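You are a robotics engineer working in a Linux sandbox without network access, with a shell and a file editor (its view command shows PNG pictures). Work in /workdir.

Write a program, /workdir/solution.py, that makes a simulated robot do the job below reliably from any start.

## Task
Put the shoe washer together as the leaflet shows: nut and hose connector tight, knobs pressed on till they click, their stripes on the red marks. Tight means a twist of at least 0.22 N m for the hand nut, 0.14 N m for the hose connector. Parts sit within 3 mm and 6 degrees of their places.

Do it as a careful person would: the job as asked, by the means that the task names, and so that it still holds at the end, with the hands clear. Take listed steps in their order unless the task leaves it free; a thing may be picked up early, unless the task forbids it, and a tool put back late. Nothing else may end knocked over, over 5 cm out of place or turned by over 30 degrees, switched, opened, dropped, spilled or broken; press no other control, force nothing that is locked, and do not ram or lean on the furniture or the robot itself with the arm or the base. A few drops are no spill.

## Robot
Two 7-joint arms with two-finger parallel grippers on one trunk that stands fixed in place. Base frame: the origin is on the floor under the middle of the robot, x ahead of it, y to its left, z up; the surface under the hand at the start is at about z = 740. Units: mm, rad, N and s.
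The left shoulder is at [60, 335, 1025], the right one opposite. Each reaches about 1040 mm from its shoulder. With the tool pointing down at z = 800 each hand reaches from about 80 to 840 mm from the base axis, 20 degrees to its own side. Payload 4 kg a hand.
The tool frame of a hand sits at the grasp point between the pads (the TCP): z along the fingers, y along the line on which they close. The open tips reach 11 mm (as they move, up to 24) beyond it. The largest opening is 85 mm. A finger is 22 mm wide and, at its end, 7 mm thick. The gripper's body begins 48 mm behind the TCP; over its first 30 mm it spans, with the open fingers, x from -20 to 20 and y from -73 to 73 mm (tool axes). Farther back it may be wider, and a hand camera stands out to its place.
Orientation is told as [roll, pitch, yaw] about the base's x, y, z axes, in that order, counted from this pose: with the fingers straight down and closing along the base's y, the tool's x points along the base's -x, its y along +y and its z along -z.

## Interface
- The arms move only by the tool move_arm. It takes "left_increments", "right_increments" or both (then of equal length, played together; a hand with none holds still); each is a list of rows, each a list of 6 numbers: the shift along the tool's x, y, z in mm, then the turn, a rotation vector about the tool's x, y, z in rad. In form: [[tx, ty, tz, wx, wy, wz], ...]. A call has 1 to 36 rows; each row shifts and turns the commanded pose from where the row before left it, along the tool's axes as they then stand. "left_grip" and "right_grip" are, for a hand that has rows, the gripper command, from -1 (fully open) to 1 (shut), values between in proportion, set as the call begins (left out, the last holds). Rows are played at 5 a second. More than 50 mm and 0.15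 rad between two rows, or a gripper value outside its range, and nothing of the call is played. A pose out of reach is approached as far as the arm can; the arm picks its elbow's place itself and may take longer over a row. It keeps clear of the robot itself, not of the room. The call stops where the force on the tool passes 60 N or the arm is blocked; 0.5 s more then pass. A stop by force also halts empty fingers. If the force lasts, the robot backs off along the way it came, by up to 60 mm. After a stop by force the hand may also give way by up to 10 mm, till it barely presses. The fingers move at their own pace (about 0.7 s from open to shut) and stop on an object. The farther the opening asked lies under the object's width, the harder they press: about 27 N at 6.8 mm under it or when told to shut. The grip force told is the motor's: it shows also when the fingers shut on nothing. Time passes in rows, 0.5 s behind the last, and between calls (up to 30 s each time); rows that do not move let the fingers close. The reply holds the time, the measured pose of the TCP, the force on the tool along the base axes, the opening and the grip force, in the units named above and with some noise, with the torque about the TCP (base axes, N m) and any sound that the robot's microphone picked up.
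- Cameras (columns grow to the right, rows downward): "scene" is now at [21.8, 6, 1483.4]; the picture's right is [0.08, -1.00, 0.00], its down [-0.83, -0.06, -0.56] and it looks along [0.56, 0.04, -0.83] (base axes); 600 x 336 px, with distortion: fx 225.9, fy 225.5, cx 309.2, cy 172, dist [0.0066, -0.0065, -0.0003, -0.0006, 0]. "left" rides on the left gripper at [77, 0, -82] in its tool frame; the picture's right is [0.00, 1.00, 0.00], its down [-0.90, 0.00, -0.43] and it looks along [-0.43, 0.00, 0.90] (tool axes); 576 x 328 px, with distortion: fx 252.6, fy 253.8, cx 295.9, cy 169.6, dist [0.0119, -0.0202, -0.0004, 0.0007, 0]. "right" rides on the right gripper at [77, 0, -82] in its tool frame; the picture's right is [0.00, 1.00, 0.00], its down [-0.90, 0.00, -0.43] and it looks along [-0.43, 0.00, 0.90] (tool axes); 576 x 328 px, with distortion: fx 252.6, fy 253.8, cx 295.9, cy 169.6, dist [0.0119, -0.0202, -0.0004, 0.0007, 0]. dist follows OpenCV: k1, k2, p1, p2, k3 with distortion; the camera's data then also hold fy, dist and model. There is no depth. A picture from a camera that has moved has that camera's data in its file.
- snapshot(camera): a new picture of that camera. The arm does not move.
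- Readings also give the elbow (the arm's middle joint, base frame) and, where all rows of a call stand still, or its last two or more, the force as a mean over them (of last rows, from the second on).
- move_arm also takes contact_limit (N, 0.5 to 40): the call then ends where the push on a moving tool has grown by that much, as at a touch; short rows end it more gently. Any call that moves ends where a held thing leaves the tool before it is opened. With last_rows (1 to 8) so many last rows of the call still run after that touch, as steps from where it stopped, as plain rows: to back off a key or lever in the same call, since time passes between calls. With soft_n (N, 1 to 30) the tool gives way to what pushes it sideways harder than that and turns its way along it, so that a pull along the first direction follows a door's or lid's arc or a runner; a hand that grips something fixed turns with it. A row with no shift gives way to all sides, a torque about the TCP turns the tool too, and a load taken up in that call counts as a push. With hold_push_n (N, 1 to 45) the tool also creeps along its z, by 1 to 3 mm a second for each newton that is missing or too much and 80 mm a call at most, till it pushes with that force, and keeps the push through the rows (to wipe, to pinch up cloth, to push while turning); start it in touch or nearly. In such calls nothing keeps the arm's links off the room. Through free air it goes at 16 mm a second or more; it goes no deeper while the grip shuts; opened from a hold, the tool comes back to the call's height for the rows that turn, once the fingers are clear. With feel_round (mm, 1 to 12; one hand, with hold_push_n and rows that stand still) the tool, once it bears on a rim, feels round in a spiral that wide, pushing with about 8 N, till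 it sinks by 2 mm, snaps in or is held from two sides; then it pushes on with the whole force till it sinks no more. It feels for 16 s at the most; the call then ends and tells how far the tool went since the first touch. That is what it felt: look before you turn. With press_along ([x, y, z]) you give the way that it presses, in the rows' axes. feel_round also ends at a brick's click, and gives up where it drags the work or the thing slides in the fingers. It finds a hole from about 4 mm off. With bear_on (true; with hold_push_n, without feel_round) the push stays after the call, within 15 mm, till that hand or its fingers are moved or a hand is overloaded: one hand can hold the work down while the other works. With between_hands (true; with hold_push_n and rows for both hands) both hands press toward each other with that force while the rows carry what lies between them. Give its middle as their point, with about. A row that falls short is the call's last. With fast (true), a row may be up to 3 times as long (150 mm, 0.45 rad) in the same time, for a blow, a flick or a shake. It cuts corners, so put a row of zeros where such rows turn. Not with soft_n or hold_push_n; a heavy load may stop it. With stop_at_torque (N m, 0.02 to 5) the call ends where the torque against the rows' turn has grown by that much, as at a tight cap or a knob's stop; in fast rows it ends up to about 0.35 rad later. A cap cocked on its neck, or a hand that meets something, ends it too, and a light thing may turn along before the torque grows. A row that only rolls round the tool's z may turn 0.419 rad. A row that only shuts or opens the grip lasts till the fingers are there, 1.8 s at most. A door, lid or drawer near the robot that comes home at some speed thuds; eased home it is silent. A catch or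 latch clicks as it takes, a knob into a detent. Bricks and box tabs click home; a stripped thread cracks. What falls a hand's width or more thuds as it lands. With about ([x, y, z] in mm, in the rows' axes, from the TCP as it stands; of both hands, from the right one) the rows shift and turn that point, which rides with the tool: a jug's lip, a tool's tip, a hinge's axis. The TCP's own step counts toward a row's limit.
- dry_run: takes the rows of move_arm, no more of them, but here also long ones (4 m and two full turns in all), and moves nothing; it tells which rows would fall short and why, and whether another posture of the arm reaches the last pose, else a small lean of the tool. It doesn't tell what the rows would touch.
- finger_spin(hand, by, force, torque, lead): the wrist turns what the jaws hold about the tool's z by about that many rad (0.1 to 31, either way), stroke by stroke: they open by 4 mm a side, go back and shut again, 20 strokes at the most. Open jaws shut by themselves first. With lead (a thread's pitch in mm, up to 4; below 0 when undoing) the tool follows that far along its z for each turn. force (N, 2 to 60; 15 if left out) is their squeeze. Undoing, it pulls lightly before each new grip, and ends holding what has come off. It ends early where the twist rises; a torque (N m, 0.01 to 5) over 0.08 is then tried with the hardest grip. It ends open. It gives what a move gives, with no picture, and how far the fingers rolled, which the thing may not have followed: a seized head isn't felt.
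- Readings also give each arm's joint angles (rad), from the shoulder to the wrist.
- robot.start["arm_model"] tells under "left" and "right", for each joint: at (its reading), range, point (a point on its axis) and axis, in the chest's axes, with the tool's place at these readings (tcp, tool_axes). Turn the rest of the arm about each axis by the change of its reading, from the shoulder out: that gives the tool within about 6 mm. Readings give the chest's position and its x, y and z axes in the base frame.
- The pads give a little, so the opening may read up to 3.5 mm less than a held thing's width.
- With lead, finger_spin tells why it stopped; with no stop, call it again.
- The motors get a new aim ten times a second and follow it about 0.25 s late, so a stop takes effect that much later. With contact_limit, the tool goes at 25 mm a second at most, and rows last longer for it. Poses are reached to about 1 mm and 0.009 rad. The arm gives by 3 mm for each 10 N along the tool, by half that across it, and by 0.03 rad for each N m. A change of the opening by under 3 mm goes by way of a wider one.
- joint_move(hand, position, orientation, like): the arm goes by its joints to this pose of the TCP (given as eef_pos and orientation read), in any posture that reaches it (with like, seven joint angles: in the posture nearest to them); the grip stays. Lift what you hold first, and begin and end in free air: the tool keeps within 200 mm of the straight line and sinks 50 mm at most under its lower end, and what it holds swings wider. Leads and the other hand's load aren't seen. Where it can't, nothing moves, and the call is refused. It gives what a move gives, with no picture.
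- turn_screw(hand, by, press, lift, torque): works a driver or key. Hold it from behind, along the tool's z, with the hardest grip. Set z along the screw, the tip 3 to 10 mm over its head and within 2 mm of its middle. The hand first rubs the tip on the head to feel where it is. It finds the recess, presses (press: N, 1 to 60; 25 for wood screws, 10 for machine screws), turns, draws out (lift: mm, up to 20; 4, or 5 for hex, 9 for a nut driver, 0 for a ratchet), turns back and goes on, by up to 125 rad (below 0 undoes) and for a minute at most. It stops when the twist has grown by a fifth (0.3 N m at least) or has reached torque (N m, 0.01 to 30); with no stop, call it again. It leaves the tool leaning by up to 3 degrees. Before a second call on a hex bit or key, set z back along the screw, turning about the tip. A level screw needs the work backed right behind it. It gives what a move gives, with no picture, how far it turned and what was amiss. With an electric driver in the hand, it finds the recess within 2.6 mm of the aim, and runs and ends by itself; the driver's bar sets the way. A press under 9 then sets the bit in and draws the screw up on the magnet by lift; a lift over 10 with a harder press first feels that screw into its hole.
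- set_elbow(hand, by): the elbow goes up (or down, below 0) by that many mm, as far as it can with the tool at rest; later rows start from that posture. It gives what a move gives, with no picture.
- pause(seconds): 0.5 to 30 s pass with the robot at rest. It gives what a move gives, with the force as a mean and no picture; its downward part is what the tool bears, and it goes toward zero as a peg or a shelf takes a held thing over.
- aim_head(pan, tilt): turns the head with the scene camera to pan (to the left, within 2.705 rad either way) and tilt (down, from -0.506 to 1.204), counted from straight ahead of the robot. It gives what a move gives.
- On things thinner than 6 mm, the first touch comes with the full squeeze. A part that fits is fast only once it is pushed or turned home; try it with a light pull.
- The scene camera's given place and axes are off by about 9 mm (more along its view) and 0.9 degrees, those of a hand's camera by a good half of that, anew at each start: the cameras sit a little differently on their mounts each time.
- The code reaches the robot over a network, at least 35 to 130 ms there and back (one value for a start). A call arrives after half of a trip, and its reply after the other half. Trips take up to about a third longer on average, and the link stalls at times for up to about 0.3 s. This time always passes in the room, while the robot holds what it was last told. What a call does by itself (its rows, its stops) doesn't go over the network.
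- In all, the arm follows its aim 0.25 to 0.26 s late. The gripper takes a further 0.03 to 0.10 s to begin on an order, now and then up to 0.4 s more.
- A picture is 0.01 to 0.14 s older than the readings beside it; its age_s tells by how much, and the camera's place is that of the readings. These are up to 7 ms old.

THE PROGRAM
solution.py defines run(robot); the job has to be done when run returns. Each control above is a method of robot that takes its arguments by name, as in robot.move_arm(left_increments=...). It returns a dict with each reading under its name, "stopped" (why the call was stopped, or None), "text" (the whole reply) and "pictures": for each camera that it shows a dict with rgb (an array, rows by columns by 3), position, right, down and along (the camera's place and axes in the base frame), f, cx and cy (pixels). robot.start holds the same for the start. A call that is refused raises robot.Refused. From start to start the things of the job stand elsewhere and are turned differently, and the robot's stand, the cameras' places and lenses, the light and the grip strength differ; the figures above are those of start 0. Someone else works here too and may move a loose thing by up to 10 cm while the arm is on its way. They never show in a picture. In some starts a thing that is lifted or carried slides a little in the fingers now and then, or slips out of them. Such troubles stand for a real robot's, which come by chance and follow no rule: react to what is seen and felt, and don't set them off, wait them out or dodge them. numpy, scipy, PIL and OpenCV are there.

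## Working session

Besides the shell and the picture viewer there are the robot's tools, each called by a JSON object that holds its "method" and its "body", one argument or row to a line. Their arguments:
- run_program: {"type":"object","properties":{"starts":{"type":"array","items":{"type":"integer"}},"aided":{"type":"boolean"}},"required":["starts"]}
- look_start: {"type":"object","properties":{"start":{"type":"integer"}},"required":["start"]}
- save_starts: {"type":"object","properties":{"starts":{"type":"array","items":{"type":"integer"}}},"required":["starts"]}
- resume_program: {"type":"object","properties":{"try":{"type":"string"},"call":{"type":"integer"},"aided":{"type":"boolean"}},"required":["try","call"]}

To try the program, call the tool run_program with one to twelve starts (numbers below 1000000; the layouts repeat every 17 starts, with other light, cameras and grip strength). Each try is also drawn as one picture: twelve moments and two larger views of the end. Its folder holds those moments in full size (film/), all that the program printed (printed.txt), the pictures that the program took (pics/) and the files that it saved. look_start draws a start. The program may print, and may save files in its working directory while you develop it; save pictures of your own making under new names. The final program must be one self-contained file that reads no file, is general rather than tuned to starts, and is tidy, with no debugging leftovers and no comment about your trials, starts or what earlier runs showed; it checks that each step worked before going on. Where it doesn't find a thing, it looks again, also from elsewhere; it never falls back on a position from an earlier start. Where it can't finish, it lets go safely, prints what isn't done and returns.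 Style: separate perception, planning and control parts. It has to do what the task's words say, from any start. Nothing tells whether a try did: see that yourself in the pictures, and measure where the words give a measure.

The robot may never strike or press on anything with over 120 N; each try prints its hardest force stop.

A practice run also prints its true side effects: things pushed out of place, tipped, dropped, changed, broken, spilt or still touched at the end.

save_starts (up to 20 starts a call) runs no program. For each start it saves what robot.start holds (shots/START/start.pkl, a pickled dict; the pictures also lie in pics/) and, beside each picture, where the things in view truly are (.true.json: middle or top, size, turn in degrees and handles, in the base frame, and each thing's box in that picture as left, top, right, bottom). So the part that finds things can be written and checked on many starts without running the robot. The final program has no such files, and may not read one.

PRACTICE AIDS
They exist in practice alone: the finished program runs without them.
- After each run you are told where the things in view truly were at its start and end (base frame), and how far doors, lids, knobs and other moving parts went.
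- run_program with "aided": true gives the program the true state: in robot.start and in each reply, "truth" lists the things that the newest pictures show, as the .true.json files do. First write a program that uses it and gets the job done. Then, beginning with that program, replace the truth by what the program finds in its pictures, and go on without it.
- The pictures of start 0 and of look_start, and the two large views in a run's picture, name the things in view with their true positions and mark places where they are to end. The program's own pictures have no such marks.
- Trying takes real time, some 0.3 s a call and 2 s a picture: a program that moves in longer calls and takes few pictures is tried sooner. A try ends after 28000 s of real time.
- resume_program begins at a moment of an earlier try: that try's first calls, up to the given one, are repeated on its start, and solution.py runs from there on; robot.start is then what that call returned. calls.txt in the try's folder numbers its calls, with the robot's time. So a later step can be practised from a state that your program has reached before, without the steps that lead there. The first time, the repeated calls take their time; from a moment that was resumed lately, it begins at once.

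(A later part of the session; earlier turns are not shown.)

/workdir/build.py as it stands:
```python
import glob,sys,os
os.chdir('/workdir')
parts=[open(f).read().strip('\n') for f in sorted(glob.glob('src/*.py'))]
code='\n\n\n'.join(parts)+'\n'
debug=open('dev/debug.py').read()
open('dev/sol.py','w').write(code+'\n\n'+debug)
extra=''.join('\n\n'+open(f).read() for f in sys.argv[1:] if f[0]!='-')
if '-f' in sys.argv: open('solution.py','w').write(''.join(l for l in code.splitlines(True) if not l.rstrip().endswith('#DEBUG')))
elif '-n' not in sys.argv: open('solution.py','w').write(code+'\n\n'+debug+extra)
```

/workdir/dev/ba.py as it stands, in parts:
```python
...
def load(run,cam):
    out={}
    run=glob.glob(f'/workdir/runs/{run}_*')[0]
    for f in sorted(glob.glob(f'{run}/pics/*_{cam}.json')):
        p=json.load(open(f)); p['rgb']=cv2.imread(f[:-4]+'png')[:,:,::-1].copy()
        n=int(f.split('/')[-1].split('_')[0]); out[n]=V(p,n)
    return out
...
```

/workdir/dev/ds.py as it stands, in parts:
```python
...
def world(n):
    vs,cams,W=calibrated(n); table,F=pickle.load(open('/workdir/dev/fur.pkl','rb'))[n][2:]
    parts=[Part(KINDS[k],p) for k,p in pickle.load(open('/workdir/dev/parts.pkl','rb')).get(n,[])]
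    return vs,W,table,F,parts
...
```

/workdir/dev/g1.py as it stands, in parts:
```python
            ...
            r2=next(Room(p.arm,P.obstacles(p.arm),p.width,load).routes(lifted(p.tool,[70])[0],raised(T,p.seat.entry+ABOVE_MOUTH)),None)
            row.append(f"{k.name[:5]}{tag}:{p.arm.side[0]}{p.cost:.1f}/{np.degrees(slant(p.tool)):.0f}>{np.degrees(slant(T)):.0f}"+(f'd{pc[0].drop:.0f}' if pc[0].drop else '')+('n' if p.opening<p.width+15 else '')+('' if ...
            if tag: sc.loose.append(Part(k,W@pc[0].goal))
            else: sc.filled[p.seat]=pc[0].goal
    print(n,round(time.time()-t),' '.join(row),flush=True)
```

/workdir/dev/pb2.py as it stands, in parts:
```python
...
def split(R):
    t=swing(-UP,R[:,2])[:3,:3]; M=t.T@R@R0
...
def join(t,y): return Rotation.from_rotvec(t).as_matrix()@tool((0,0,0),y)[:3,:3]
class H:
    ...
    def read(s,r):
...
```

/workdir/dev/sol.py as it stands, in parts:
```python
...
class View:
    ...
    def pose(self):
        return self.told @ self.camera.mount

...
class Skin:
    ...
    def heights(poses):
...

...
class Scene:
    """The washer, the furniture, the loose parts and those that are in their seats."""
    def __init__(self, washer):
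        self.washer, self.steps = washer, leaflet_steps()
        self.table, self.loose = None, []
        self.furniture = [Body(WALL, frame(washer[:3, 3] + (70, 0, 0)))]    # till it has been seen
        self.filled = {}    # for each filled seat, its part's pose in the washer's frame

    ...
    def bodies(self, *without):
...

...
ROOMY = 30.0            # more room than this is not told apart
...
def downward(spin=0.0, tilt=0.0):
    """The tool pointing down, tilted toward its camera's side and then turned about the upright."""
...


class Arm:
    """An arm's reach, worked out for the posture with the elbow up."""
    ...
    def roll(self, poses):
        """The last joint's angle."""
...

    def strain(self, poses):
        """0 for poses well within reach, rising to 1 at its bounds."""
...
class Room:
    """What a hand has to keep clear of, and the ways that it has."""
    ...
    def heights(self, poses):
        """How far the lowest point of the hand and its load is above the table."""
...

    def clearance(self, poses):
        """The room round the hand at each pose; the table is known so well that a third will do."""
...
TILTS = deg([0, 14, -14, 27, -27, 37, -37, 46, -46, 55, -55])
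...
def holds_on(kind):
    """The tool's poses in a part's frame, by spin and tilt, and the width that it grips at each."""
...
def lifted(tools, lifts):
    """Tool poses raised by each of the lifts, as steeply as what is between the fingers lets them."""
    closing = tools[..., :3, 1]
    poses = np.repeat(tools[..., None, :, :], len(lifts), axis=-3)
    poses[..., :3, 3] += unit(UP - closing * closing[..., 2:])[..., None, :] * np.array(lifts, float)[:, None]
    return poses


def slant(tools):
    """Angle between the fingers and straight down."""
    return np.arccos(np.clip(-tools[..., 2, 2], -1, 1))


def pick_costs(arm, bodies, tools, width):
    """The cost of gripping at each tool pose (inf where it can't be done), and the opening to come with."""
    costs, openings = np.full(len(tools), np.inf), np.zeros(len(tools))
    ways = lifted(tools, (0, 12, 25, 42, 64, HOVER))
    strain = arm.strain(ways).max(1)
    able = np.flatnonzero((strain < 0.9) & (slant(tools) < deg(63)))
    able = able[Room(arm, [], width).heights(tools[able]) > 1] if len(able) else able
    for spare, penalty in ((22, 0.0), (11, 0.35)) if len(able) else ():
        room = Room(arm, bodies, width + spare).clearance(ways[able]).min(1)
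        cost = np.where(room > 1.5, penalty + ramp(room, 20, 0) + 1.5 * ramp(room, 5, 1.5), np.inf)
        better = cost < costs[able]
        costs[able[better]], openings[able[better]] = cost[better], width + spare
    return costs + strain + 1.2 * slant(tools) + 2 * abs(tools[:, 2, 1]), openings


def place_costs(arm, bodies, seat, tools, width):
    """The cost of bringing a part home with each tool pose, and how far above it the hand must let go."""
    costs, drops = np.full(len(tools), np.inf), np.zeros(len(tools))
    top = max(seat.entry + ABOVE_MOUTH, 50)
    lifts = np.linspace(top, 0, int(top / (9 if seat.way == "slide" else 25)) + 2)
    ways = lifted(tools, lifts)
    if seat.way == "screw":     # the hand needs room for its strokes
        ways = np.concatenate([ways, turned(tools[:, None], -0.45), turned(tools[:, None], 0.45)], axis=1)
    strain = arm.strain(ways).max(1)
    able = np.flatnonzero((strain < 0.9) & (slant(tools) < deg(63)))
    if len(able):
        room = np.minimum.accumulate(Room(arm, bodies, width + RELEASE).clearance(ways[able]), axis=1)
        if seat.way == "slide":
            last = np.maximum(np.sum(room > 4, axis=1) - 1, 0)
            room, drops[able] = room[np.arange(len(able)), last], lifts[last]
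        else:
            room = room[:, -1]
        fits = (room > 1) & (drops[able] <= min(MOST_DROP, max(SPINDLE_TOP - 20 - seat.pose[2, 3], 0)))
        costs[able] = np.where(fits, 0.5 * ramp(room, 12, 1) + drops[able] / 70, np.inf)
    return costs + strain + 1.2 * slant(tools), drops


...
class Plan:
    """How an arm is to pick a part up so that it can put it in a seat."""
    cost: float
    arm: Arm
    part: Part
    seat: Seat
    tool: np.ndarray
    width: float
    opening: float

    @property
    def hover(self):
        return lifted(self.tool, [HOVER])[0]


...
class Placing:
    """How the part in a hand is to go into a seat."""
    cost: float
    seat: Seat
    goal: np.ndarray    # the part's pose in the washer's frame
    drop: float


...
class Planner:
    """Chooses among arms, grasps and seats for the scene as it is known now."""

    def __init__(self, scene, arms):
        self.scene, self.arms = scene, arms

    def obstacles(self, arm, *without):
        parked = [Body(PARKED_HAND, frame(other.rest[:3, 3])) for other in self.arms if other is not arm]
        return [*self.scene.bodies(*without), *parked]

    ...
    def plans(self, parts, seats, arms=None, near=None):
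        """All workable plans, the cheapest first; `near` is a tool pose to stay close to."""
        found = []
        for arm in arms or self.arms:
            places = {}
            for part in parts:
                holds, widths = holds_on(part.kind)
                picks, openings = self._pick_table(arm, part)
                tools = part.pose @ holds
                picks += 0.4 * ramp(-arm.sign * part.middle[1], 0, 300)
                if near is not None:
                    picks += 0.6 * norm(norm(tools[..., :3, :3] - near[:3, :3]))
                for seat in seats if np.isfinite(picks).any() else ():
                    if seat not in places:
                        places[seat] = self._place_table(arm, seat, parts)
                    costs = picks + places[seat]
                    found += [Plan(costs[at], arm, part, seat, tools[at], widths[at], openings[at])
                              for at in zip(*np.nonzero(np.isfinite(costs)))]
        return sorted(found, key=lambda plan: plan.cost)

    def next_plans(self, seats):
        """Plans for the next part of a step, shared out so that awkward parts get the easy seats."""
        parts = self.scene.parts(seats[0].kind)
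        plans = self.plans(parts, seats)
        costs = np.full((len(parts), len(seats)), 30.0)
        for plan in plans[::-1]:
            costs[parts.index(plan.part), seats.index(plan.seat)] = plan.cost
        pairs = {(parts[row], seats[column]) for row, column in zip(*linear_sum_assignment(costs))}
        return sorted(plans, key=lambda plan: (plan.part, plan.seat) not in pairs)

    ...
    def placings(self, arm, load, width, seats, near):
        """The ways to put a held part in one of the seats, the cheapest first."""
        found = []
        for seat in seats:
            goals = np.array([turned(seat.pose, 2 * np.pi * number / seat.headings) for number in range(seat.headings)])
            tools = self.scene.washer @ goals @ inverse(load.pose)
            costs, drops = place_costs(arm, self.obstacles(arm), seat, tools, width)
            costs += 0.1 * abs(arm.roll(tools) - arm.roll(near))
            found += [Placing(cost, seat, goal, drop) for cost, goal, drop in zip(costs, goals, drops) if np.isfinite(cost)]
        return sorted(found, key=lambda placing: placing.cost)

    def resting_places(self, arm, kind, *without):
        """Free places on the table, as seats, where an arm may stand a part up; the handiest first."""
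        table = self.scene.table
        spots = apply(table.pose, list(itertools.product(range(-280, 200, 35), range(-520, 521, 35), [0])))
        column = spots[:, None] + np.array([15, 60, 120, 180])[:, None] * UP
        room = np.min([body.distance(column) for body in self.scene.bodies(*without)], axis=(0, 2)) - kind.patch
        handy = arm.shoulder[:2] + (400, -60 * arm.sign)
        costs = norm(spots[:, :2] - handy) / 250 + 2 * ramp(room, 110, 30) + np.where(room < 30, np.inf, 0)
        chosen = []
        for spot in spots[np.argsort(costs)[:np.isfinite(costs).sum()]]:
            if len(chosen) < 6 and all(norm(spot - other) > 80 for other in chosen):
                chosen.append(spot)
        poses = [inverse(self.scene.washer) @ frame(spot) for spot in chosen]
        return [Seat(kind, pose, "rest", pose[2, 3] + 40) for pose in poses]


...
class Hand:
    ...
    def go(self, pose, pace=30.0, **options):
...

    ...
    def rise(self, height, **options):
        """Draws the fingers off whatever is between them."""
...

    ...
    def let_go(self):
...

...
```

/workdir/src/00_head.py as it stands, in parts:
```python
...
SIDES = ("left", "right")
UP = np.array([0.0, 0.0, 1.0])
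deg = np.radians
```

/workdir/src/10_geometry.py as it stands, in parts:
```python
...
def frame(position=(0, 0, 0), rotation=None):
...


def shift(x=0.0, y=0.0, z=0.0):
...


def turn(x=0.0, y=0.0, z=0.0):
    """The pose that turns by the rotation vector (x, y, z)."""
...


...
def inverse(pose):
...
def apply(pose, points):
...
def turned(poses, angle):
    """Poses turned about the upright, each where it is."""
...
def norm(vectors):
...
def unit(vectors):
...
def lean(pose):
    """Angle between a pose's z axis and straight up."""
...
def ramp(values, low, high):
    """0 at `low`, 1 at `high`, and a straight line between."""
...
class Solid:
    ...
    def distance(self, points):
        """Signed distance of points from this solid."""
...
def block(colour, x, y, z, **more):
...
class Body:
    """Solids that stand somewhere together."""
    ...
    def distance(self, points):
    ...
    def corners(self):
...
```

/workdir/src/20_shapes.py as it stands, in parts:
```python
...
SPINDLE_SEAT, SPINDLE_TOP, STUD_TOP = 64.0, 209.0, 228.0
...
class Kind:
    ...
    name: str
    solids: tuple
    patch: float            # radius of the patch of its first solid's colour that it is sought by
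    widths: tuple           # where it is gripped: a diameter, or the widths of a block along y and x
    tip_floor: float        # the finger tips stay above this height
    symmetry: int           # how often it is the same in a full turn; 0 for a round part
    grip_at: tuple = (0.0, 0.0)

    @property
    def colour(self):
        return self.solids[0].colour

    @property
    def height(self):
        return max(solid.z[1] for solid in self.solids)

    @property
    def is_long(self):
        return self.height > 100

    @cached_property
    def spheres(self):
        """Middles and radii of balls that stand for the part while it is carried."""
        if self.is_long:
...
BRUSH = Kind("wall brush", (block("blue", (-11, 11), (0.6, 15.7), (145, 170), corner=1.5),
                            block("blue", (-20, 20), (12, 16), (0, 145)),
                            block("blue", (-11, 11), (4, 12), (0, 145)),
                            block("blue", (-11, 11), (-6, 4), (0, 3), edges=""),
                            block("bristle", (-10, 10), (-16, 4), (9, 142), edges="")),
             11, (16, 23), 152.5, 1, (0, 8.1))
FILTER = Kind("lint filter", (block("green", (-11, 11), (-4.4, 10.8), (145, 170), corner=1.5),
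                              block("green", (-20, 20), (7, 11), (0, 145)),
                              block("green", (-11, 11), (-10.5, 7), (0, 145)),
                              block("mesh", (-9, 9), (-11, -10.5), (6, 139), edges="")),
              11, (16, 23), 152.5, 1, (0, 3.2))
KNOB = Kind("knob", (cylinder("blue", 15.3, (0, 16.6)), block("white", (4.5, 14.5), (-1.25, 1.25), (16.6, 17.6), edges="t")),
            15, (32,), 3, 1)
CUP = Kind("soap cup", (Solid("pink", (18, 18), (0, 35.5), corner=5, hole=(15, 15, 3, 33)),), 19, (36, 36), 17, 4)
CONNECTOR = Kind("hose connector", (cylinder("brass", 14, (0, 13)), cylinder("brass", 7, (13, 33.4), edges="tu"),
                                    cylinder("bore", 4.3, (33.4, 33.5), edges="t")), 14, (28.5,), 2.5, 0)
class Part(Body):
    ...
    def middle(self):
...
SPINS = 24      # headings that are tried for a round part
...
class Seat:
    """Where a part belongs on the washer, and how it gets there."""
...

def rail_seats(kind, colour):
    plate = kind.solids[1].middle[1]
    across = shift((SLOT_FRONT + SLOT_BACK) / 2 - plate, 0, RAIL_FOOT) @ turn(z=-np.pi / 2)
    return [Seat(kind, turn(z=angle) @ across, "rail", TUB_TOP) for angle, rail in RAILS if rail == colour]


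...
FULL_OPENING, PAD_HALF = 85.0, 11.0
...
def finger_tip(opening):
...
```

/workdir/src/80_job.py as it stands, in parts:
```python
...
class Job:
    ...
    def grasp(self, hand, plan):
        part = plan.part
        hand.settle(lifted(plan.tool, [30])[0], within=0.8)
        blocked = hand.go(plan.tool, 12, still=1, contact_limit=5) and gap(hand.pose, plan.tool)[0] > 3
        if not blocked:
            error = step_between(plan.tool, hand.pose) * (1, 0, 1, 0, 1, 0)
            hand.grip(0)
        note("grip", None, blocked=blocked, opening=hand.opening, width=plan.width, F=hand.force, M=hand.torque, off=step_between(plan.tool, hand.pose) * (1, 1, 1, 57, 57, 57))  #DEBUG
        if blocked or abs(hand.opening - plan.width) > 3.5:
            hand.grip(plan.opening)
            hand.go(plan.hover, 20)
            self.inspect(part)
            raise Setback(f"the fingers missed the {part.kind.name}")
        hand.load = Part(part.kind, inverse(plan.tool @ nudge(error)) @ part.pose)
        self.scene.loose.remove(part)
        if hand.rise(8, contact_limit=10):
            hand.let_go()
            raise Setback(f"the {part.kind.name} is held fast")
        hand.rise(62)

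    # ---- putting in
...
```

```bash
cd /workdir/dev; cat > g2.py <<'EOF'
from ds import *
import sys
for n in range(17):
    vs,W,table,F,parts=world(n); st=pickle.load(open(f'/workdir/shots/{n}/start.pkl','rb'))
    sc=Scene(W); sc.table,sc.furniture=table,F; sc.loose=[p for p in parts if p.kind in(FILTER,KNOB,CUP,CONNECTOR) or lean(p.pose)>.5]; arms=[Arm(s,st) for s in SIDES]; P=Planner(sc,arms)
    for p in parts:
        if lean(p.pose)>.5:
            tab=apply(p.pose,(0,8,160)); print(n,'mid',p.middle.round(),'tab',(tab-(0,0,740)).round(),'z',p.pose[:3,2],'y_z',p.pose[2,1].round(2),'x_z',p.pose[2,0].round(2),'low',(p.corners()[:,2].min()-740).round(1))
            holds,widths=holds_on(BRUSH); T=p.pose@holds; rows=[]
            for i,j in zip(*np.nonzero(slant(T)<deg(63))):
                t=T[i,j]; w=widths[i,j]
                rows.append(f"  s{i} t{np.degrees(TILTS[j]):.0f} sl{np.degrees(slant(t)):.0f} st{[round(float(a.strain(lifted(t,(0,90))).max()),1) for a in arms]} h{Room(arms[0],[],w).heights(t)[0]:.0f}/{Room(arms[0],[],w+11).heights(t)[0]:.0f} c{Room(arms[0],sc.bodies(p),w+11).clearance(t):.0f}")
            print(''.join(r for r in rows if ' h-1' not in r or len(r.split(' h')[1].split('/')[0])<3))
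EOF
python3 g2.py | cut -c1-420
```

```text
1 mid [ 635. -308.  757.] tab [ 656. -236.    7.] z [ 0.28  0.96 -0.02] y_z -1.0 x_z -0.01 low -0.6
  s1 t-37 sl54 st[1.6, 2.5] h-5/-5 c-79  s1 t-46 sl45 st[1.6, 2.1] h-5/-4 c-50  s1 t-55 sl36 st[1.9, 1.0] h-5/-4 c-31  s3 t46 sl45 st[1.6, 2.1] h-5/-4 c-50  s3 t55 sl36 st[1.9, 1.0] h-5/-4 c-31
3 mid [781. 386. 787.] tab [848. 391.  82.] z [ 0.9  -0.04  0.43] y_z 0.3 x_z -0.85 low -2.8
  s0 t-14 sl52 st[8.2, 12.8] h68/66 c-85  s0 t-27 sl40 st[7.2, 11.6] h69/68 c-69  s0 t-37 sl31 st[6.3, 10.6] h70/69 c-29  s0 t-46 sl24 st[5.4, 9.7] h71/70 c-14  s0 t-55 sl19 st[4.4, 8.7] h72/71 c-8  s1 t14 sl61 st[10.3, 16.2] h62/57 c-98  s1 t27 sl59 st[9.9, 16.6] h63/59 c-88  s1 t37 sl59 st[9.5, 16.7] h64/59 c-84  s1 t46 sl59 st[9.0, 16.8] h63/59 c-50  s1 t55 sl61 st[8.4, 16.6] h63/59 c-42  s2 t14 sl52 st[8.2, 12.8]
4 mid [ 676. -222.  753.] tab [ 685. -147.   16.] z [0.01 1.   0.  ] y_z 0.28 x_z 0.96 low -2.8
  s0 t37 sl55 st[0.0, 1.3] h-3/-3 c-78  s0 t46 sl46 st[0.0, 0.6] h1/-0 c-76  s0 t55 sl38 st[0.0, 0.0] h1/0 c-81  s2 t-37 sl55 st[0.2, 1.3] h1/-0 c-78  s2 t-46 sl46 st[0.0, 0.6] h1/-0 c-76  s2 t-55 sl38 st[0.0, 0.4] h1/0 c-81
4 mid [577. 257. 753.] tab [601. 185.  16.] z [ 0.41 -0.91  0.01] y_z 0.26 x_z 0.97 low -3.3
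  s0 t37 sl54 st[3.9, 2.4] h-2/-2 c-70  s0 t46 sl46 st[3.5, 2.6] h1/0 c-44  s0 t55 sl37 st[3.1, 2.9] h2/1 c-46  s2 t-37 sl54 st[3.9, 2.4] h1/0 c-70  s2 t-46 sl46 st[3.5, 2.6] h1/0 c-44  s2 t-55 sl37 st[3.1, 2.9] h2/1 c-46
4 mid [484. 255. 755.] tab [462. 183.  23.] z [-0.29 -0.96  0.  ] y_z 1.0 x_z 0.02 low -1.2
  s1 t27 sl63 st[0.0, 0.0] h-20/-20 c-60  s1 t37 sl53 st[0.0, 0.0] h4/4 c-52  s1 t46 sl44 st[0.0, 0.7] h11/12 c-33  s1 t55 sl35 st[0.0, 1.2] h12/12 c-22  s3 t-27 sl63 st[0.9, 1.8] h11/11 c-42  s3 t-37 sl53 st[0.8, 1.5] h11/11 c-28  s3 t-46 sl44 st[0.7, 0.9] h11/12 c-29  s3 t-55 sl35 st[0.4, 1.2] h12/12 c-18
5 mid [433. 531. 754.] tab [395. 596.  22.] z [-0.51  0.86 -0.  ] y_z 1.0 x_z 0.04 low -2.6
  s1 t37 sl53 st[0.0, 11.3] h2/2 c-7  s1 t46 sl44 st[0.0, 10.8] h9/10 c-5  s1 t55 sl35 st[0.0, 10.2] h10/10 c-5  s3 t-37 sl53 st[0.6, 11.3] h9/9 c-7  s3 t-46 sl44 st[0.5, 10.8] h9/10 c-5  s3 t-55 sl35 st[0.3, 10.2] h10/10 c-5
5 mid [417. 634. 753.] tab [367. 690.  14.] z [-0.58  0.81 -0.01] y_z 0.25 x_z -0.97 low -4.2
  s0 t-37 sl55 st[0.0, 13.9] h-1/-2 c-5  s0 t-46 sl46 st[0.0, 13.5] h-1/-2 c-5  s0 t-55 sl38 st[0.0, 13.1] h-0/-1 c-3  s2 t37 sl55 st[0.0, 13.9] h-6/-6 c-19  s2 t46 sl46 st[0.0, 13.5] h-1/-2 c-5  s2 t55 sl38 st[0.0, 13.1] h-0/-1 c-3
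7 mid [ 434. -567.  759.] tab [ 432. -642.   12.] z [-0.05 -1.    0.01] y_z -0.99 x_z -0.15 low -1.3
  s1 t-27 sl62 st[14.2, 1.2] h-2/-3 c-9  s1 t-37 sl53 st[13.5, 1.0] h-2/-3 c-8  s1 t-46 sl44 st[12.7, 1.0] h-2/-2 c-7  s1 t-55 sl35 st[11.8, 1.0] h-2/-2 c-5  s3 t27 sl62 st[14.2, 1.2] h-29/-29 c-87  s3 t37 sl53 st[13.5, 0.0] h-5/-5 c-15  s3 t46 sl44 st[12.7, 0.0] h-2/-2 c-7  s3 t55 sl35 st[11.8, 0.0] h-2/-2 c-5
8 mid [ 550. -170.  761.] tab [567. -97.  19.] z [0.14 0.99 0.  ] y_z -0.3 x_z 0.96 low -2.9
  s0 t37 sl55 st[0.0, 3.7] h0/0 c-57  s0 t46 sl46 st[0.0, 3.4] h4/3 c-54  s0 t55 sl38 st[0.2, 3.0] h4/3 c-50  s2 t-37 sl55 st[0.0, 3.7] h4/2 c-57  s2 t-46 sl46 st[0.0, 3.4] h4/3 c-54  s2 t-55 sl38 st[0.2, 3.0] h4/3 c-50
8 mid [ 497. -467.  754.] tab [ 438. -514.   16.] z [-0.72 -0.69  0.  ] y_z 0.27 x_z 0.96 low -2.6
  s0 t37 sl54 st[9.5, 0.0] h-2/-2 c-7  s0 t46 sl46 st[9.4, 0.0] h1/0 c1  s0 t55 sl38 st[9.2, 0.0] h2/1 c3  s2 t-37 sl54 st[9.5, 0.2] h1/0 c0  s2 t-46 sl46 st[9.4, 0.0] h1/0 c1  s2 t-55 sl38 st[9.2, 0.0] h2/1 c3
10 mid [ 269. -603.  761.] tab [ 271. -678.   31.] z [-0.02 -1.    0.04] y_z 0.9 x_z -0.43 low -0.7
  s1 t37 sl55 st[14.2, 2.2] h13/11 c30  s1 t46 sl48 st[13.6, 1.1] h14/12 c30  s1 t55 sl40 st[12.9, 0.1] h14/12 c30  s3 t-37 sl55 st[14.2, 2.2] h13/11 c30  s3 t-46 sl48 st[13.6, 1.1] h14/12 c30  s3 t-55 sl40 st[12.9, 0.1] h14/12 c30
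11 mid [539. 685. 753.] tab [585. 744.  16.] z [0.52 0.85 0.  ] y_z 0.27 x_z 0.96 low -2.6
  s0 t37 sl55 st[5.2, 17.7] h-3/-3 c-10  s0 t46 sl46 st[4.4, 17.0] h1/-0 c-1  s0 t55 sl38 st[3.4, 16.2] h1/0 c1  s2 t-37 sl55 st[5.2, 17.7] h1/-1 c-2  s2 t-46 sl46 st[4.4, 17.0] h1/-0 c-1  s2 t-55 sl38 st[3.4, 16.2] h1/0 c1
11 mid [440. 803. 757.] tab [422. 876.   7.] z [-0.23  0.97 -0.03] y_z -0.99 x_z -0.11 low -2.7
  s1 t-37 sl55 st[4.4, 18.7] h-7/-7 c-21  s1 t-46 sl46 st[3.9, 18.1] h-7/-7 c-20  s1 t-55 sl37 st[3.3, 17.4] h-6/-6 c-19  s3 t46 sl46 st[3.9, 18.1] h-7/-7 c-20  s3 t55 sl37 st[3.3, 17.4] h-6/-6 c-19
12 mid [ 719. -380.  757.] tab [ 794. -384.    8.] z [ 1.   -0.06 -0.01] y_z -0.99 x_z -0.1 low -2.0
  s1 t-37 sl54 st[13.0, 7.4] h-6/-6 c-89  s1 t-46 sl45 st[12.4, 6.6] h-6/-6 c-104  s1 t-55 sl36 st[11.8, 5.8] h-5/-5 c-102  s3 t46 sl45 st[12.4, 6.6] h-6/-6 c-104  s3 t55 sl36 st[11.8, 5.8] h-5/-5 c-102
12 mid [ 623. -448.  757.] tab [ 698. -446.    9.] z [1.   0.04 0.  ] y_z -1.0 x_z 0.05 low -0.1
  s1 t-27 sl63 st[11.9, 6.0] h-4/-4 c-87  s1 t-37 sl53 st[11.3, 5.2] h-4/-4 c-94  s1 t-46 sl44 st[10.7, 4.4] h-4/-3 c-96  s1 t-55 sl35 st[10.0, 3.6] h-3/-3 c-57  s3 t27 sl63 st[11.9, 6.0] h-34/-34 c-103  s3 t46 sl44 st[10.7, 4.4] h-4/-3 c-96  s3 t55 sl35 st[10.0, 3.6] h-3/-3 c-57
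14 mid [522. 272. 754.] tab [524. 197.   7.] z [ 0.03 -1.    0.01] y_z -1.0 x_z 0.03 low -3.1
  s1 t-27 sl63 st[0.4, 0.5] h-6/-6 c-46  s1 t-37 sl53 st[0.4, 0.0] h-6/-6 c-38  s1 t-46 sl44 st[0.3, 0.0] h-6/-5 c-31  s1 t-55 sl35 st[0.2, 0.0] h-5/-5 c-42  s3 t27 sl63 st[0.0, 0.0] h-36/-36 c-107  s3 t46 sl44 st[0.0, 0.0] h-6/-5 c-49  s3 t55 sl35 st[0.0, 0.0] h-5/-5 c-42
14 mid [ 416. -571.  754.] tab [ 426. -646.   16.] z [ 0.03 -1.   -0.  ] y_z 0.27 x_z -0.96 low -1.9
  s0 t-37 sl55 st[13.7, 1.4] h1/0 c0  s0 t-46 sl46 st[12.9, 1.4] h2/0 c1  s0 t-55 sl38 st[12.0, 1.5] h2/1 c3  s2 t37 sl55 st[13.7, 0.2] h-3/-3 c-9  s2 t46 sl46 st[12.9, 0.0] h2/0 c1  s2 t55 sl38 st[12.0, 0.0] h2/1 c3
14 mid [ 498. -560.  753.] tab [ 548. -616.   15.] z [ 0.58 -0.81 -0.  ] y_z 0.28 x_z -0.96 low -2.6
  s0 t-37 sl55 st[14.9, 4.2] h0/-1 c-3  s0 t-46 sl46 st[14.2, 3.5] h1/-1 c-2  s0 t-55 sl38 st[13.4, 1.5] h1/-0 c-0  s2 t37 sl55 st[14.9, 4.2] h-4/-4 c-12  s2 t46 sl46 st[14.2, 3.5] h1/-1 c-2  s2 t55 sl38 st[13.4, 1.4] h1/-0 c-0
```

```bash
cd /workdir; cat > src/60_grasps.py <<'EOF'
# ======================================================================================
# Planning: grasps and placings
# ======================================================================================

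HOVER = 90.0            # the hand takes its last look from this far above a grasp
ABOVE_MOUTH = 14.0      # a part is brought this far above where it goes in
RELEASE = 9.0           # the fingers open by this much to let go
MOST_DROP = 65.0        # the farthest that a part may slide down the spindle by itself
PARKED_HAND = (block("finger", (-130, 130), (-130, 130), (-30, 500)),)


def hold(pads, spin, tilt, width, bite, cost=0.0):
    """A grip with a point between the pads, `bite` short of their tips: the tool's pose, the width and a cost."""
    return shift(*pads) @ downward(spin, tilt) @ shift(z=bite - finger_tip(width)), width, cost


def end_holds(kind):
    """Grips from above on a part's hub, body or tab, which leave it free to be put in."""
    count, bite = SPINS if len(kind.widths) == 1 else 4, 8.0 if kind.is_long else 6.0
    tilts = deg([14, 27, 37, 46, 55, *((66, 78, 90) if kind.is_long else ())])
    for number, tilt in itertools.product(range(count), (0, *tilts, *-tilts)):
        spin, width = 2 * np.pi * number / count, kind.widths[number % len(kind.widths)]
        pads = np.array([*kind.grip_at, kind.tip_floor + bite * np.cos(tilt) + PAD_HALF * abs(np.sin(tilt))])
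        # A tab that lies on the table can't be gripped as deep as its middle.
        for short in (0, 3.5, 7) if kind.is_long and abs(tilt) > 0.9 else (0,):
            yield hold(pads + apply(turn(z=spin), (short * np.sign(tilt), 0, 0)), spin, tilt, width, bite, short / 7)


def side_holds(kind):
    """Grips across a long part, to stand it up: from its two edges, its back and its front."""
    back = kind.solids[1].outer.outline[:, 1].max()
    sides = ((2 * back, 3), (40, 12 - back), (2 * back, 3), (22, back - 6))     # width, and how deep the tips go
    for (number, (width, depth)), tilt, height in itertools.product(enumerate(sides), deg([76, 90]), (90, 120)):
        pads = apply(turn(z=number * np.pi / 2), (8 * np.sin(tilt) + PAD_HALF * np.cos(tilt) - depth, 0, height))
        yield hold(pads, number * np.pi / 2, tilt, width, 8, 0.3)
        yield hold(pads, number * np.pi / 2 + np.pi, -tilt, width, 8, 0.3)


@lru_cache
def holds_on(kind):
    """All grips on a part, as tables of the tool's poses in its frame, of widths and of costs."""
    return [np.array(column) for column in zip(*end_holds(kind), *(side_holds(kind) if kind.is_long else ()))]


def lifted(tools, lifts):
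    """Tool poses raised by each of the lifts, as steeply as what is between the fingers lets them."""
    closing = tools[..., :3, 1]
    poses = np.repeat(tools[..., None, :, :], len(lifts), axis=-3)
    poses[..., :3, 3] += unit(UP - closing * closing[..., 2:])[..., None, :] * np.array(lifts, float)[:, None]
    return poses


def slant(tools):
    """Angle between the fingers and straight down."""
    return np.arccos(np.clip(-tools[..., 2, 2], -1, 1))


def pick_costs(arm, bodies, tools, width):
    """The cost of gripping at each tool pose (inf where it can't be done), and the opening to come with."""
    costs, openings = np.full(len(tools), np.inf), np.zeros(len(tools))
    ways = lifted(tools, (0, 12, 25, 42, 64, HOVER))
    strain = arm.strain(ways).max(1)
    able = np.flatnonzero((strain < 0.9) & (slant(tools) < deg(60)))
    able = able[Room(arm, [], width).heights(tools[able]) > 1] if len(able) else able
    for spare, penalty in ((22, 0.0), (11, 0.35)) if len(able) else ():
        room = Room(arm, bodies, width + spare).clearance(ways[able]).min(1)
        cost = np.where(room > 1.5, penalty + ramp(room, 20, 0) + 1.5 * ramp(room, 5, 1.5), np.inf)
        better = cost < costs[able]
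        costs[able[better]], openings[able[better]] = cost[better], width + spare
    return costs + strain + 1.2 * slant(tools) + 2 * abs(tools[:, 2, 1]), openings


def place_costs(arm, bodies, seat, tools, width):
    """The cost of bringing a part home with each tool pose, and how far above it the hand must let go."""
    costs, drops = np.full(len(tools), np.inf), np.zeros(len(tools))
    top = max(seat.entry + ABOVE_MOUTH, 50)
    lifts = np.linspace(top, 0, int(top / (9 if seat.way == "slide" else 25)) + 2)
    ways = lifted(tools, lifts)
    if seat.way == "screw":     # the hand needs room for its strokes
        ways = np.concatenate([ways, turned(tools[:, None], -0.45), turned(tools[:, None], 0.45)], axis=1)
    if seat.way == "rest":      # and to back away from what it has stood up
        ways = np.concatenate([ways, lifted(tools @ shift(z=-35), (0, HOVER))], axis=1)
    strain = arm.strain(ways).max(1)
    able = np.flatnonzero((strain < 0.9) & (slant(tools) < deg(100 if seat.way == "rest" else 52)))
    if len(able):
        room = np.minimum.accumulate(Room(arm, bodies, width + RELEASE).clearance(ways[able]), axis=1)
        if seat.way == "slide":
            last = np.maximum(np.sum(room > 4, axis=1) - 1, 0)
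            room, drops[able] = room[np.arange(len(able)), last], lifts[last]
        else:
            room = room[:, -1]
        fits = (room > 1) & (drops[able] <= min(MOST_DROP, max(SPINDLE_TOP - 20 - seat.pose[2, 3], 0)))
        tightness = 2 * ramp(room, ROOMY, 1) if seat.way == "rest" else 0.5 * ramp(room, 12, 1)
        costs[able] = np.where(fits, tightness + drops[able] / 70, np.inf)
    return costs + strain + 1.2 * slant(tools), drops


def tabulate(costs_of, tools, widths):
    """Applies a cost function to a table of tool poses, once for each pose that differs and a width at a time."""
    widths, results = np.broadcast_to(widths, tools.shape[:-2]), np.zeros((2, *tools.shape[:-2]))
    for width in np.unique(widths):
        chosen = tools[widths == width]
        _, firsts, copies = np.unique(chosen.round(2).reshape(-1, 16) + 0.0, return_index=True, return_inverse=True, axis=0)
        results[:, widths == width] = np.array(costs_of(chosen[firsts], width))[:, copies.ravel()]
    return results


@dataclass
class Plan:
    """How an arm is to pick a part up so that it can put it in a seat."""
    cost: float
    arm: Arm
    part: Part
    seat: Seat
    tool: np.ndarray
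    width: float
    opening: float

    @property
    def hover(self):
        return lifted(self.tool, [HOVER])[0]


@dataclass
class Placing:
    """How the part in a hand is to go into a seat."""
    cost: float
    seat: Seat
    goal: np.ndarray    # the part's pose in the washer's frame
    drop: float


class Planner:
    """Chooses among arms, grasps and seats for the scene as it is known now."""

    def __init__(self, scene, arms):
        self.scene, self.arms = scene, arms

    def obstacles(self, arm, *without):
        parked = [Body(PARKED_HAND, frame(other.rest[:3, 3])) for other in self.arms if other is not arm]
        return [*self.scene.bodies(*without), *parked]

    def plans(self, parts, seats, arms=None, near=None):
        """All workable plans, the cheapest first; `near` is a tool pose to stay close to."""
        found = []
        for arm, part in itertools.product(arms or self.arms, parts):
            holds, widths, costs = holds_on(part.kind)
            bodies, tools = self.obstacles(arm, part), part.pose @ holds
            picks, openings = tabulate(partial(pick_costs, arm, bodies), tools, widths)
            costs = costs + picks + 0.8 * ramp(-arm.sign * part.middle[1], 0, 300)
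            if near is not None:
                costs += 0.6 * norm(norm(tools[:, :3, :3] - near[:3, :3])) + norm((tools - near)[:, :3, 3]) / 60
            able = np.flatnonzero(np.isfinite(costs))
            for seat in seats if len(able) else ():
                homes = self.scene.washer @ seat.goals @ holds[able, None]
                places = tabulate(partial(place_costs, arm, bodies, seat), homes, widths[able, None])[0].min(1)
                found += [Plan(costs[at] + place, arm, part, seat, tools[at], widths[at], openings[at])
                          for at, place in zip(able, places) if np.isfinite(place)]
        return sorted(found, key=lambda plan: plan.cost)

    def next_plans(self, seats):
        """Plans for the next part of a step, shared out so that awkward parts get the easy seats."""
        parts = self.scene.parts(seats[0].kind)
        plans = self.plans(parts, seats)
        costs = np.full((len(parts), len(seats)), 30.0)
        for plan in plans[::-1]:
            costs[parts.index(plan.part), seats.index(plan.seat)] = plan.cost
        pairs = {(parts[row], seats[column]) for row, column in zip(*linear_sum_assignment(costs))}
        return sorted(plans, key=lambda plan: (plan.part, plan.seat) not in pairs)

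    def relay_plans(self, seats):
        """Plans to stand a part up elsewhere, for when no grasp takes it from where it is to a seat."""
        found = []
        for part, arm in itertools.product(self.scene.parts(seats[0].kind), self.arms):
            places = [place for place in self.resting_places(arm, part.kind)
                      if norm((self.scene.washer @ place.pose - part.pose)[:3, 3]) > 40]
            found += self.plans([part], places, [arm])
        found.sort(key=lambda plan: plan.cost)
        onward = {}
        for plan in found:
            if plan.seat not in onward and sum(onward.values()) < 3:
                onward[plan.seat] = bool(self.plans([Part(plan.part.kind, self.scene.washer @ plan.seat.pose)], seats))
        return [plan for plan in found if onward.get(plan.seat)]

    def placings(self, arm, load, width, seats, near):
        """The ways to put a held part in one of the seats, the cheapest first."""
        found = []
        for seat in seats:
            tools = self.scene.washer @ seat.goals @ inverse(load.pose)
            costs, drops = place_costs(arm, self.obstacles(arm), seat, tools, width)
            costs += 0.1 * abs(arm.roll(tools) - arm.roll(near))
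            found += [Placing(cost, seat, goal, drop) for cost, goal, drop in zip(costs, seat.goals, drops) if np.isfinite(cost)]
        return sorted(found, key=lambda placing: placing.cost)

    def resting_places(self, arm, kind):
        """Free places on the table, as seats, where an arm may stand a part up; the handiest first."""
        spots = apply(self.scene.table.pose, list(itertools.product(range(-270, 200, 30), range(-510, 511, 30), [0])))
        column = spots[:, None] + np.array([15, 60, 120, 180])[:, None] * UP
        room = np.min([body.distance(column) for body in self.scene.bodies()], axis=(0, 2)) - kind.patch
        handy = arm.shoulder[:2] + (470, -30 * arm.sign)
        costs = norm(spots[:, :2] - handy) / 250 + 2 * ramp(room, 90, 25) + np.where(room < 25, np.inf, 0)
        chosen = []
        for spot in spots[np.argsort(costs)[:np.isfinite(costs).sum()]]:
            if len(chosen) < 6 and all(norm(spot - other) > 75 for other in chosen):
                chosen.append(spot)
        poses = [inverse(self.scene.washer) @ frame(spot) for spot in chosen]
        return [Seat(kind, pose, "rest", pose[2, 3] + 40) for pose in poses]
EOF
python3 - <<'EOF'
p='src/20_shapes.py'; s=open(p).read()
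a=s.index('    @property\n    def headings'); b=s.index('def rail_seats')
s=s[:a]+'''    @property
    def goals(self):
        """The part's poses at the seat, in all the headings that will do."""
        count = SPINS if self.way in ("screw", "rest") else self.kind.symmetry or SPINS
        return np.array([turned(self.pose, 2 * np.pi * number / count) for number in range(count)])


'''+s[b:]
open(p,'w').write(s)
p='src/80_job.py'; s=open(p).read()
s=s.replace('''        hand.let_go()
        hand.rise(max(HOVER''','''        hand.let_go()
        if slant(hand.aim) > 1:
            hand.go(hand.aim @ shift(z=-35), 10)
        hand.rise(max(HOVER''')
s=s.replace('abs(hand.opening - plan.width) > 3.5','abs(hand.opening - plan.width) > 4.5')
open(p,'w').write(s)
EOF
python3 build.py -n; cd dev; sed -i "s/print(n,round(time.time()-t),' '.join(row),flush=True)/print(n,round(time.time()-t),' '.join(r for r in row if any(c.isupper() for c in r) or float(r.split(':')[1][1:4])>2.3),flush=True)/; s/+('' if r2 is not None else 'NOR2'))/+('' if r2 is not None else 'NOR2')+(f'w{p.width:.0f}z{(inverse(p.part.pose)@p.tool)[2,3]:.0f}@{T[:2,3].round()}' if tag else ''))/" g1.py;  export OMP_NUM_THREADS=1 OPENBLAS_NUM_THREADS=1; (python3 g1.py 0,1,2,3,4,5,6,7,8 > o1.txt &  python3 g1.py 9,10,11,12,13,14,15,16 > o2.txt; wait); cat o1.txt o2.txt
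```

```text
Still running in the background as job /tmp/bash_jobs.1000/9cb59380db84 (pid 3962).
```

```bash
cd /workdir; cat /tmp/bash_jobs.1000/9cb59380db84/rc 2>/dev/null; ps aux | grep python | head; tail -n 30 dev/o1.txt; echo ------; tail -n 30 dev/o2.txt; wc -l src/*.py
```

```text
agent     3993  0.0  0.0   4320  2676 ?        S    18:13   0:00 grep python
0 8 wash :r2.5/27>27d27
1 9 wash :r2.6/27>27d27 wall RELAY:r2.2/1>90w22z120@[ 310. -249.]
2 8 wash :r2.4/27>27d27
3 7 space:l3.0/37>37 wall RELAY:l3.3/21>76w32z94@[679. 551.]
4 10 wash :r2.5/27>27d27 space:r2.4/27>27 wall RELAY:l2.9/20>76w32z94@[455. 626.] wall :NOPLAN[ 676. -222.  753.] wall :NOPLAN[484. 255. 755.]
5 11 wash :r2.6/27>27d27 wall RELAY:l3.0/20>76w32z124@[553. 562.] wall RELAY:l2.0/44>46w23z177@[512. 240.]
6 9 wash :r2.6/27>27d27
7 9 wash :r2.5/27>27d27 wall RELAY:r2.6/16>76w22z124@[ 626. -427.]
8 10 wash :l2.4/27>27d27 wall RELAY:r2.9/21>76w32z124@[ 411. -148.] wall RELAY:r3.3/22>76w32z124@[ 411. -148.]
------
9 9 wash :r2.5/27>27d27
10 9 wash :r2.5/27>27d27 wall RELAY:r2.9/33>66w23z172@[ 529. -299.]
    18 src/00_head.py
   259 src/10_geometry.py
   223 src/20_shapes.py
   256 src/30_vision.py
   409 src/40_finding.py
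   117 src/45_scene.py
   191 src/50_paths.py
   207 src/60_grasps.py
    97 src/70_hand.py
   207 src/75_fitting.py
   379 src/80_job.py
  2363 total
```

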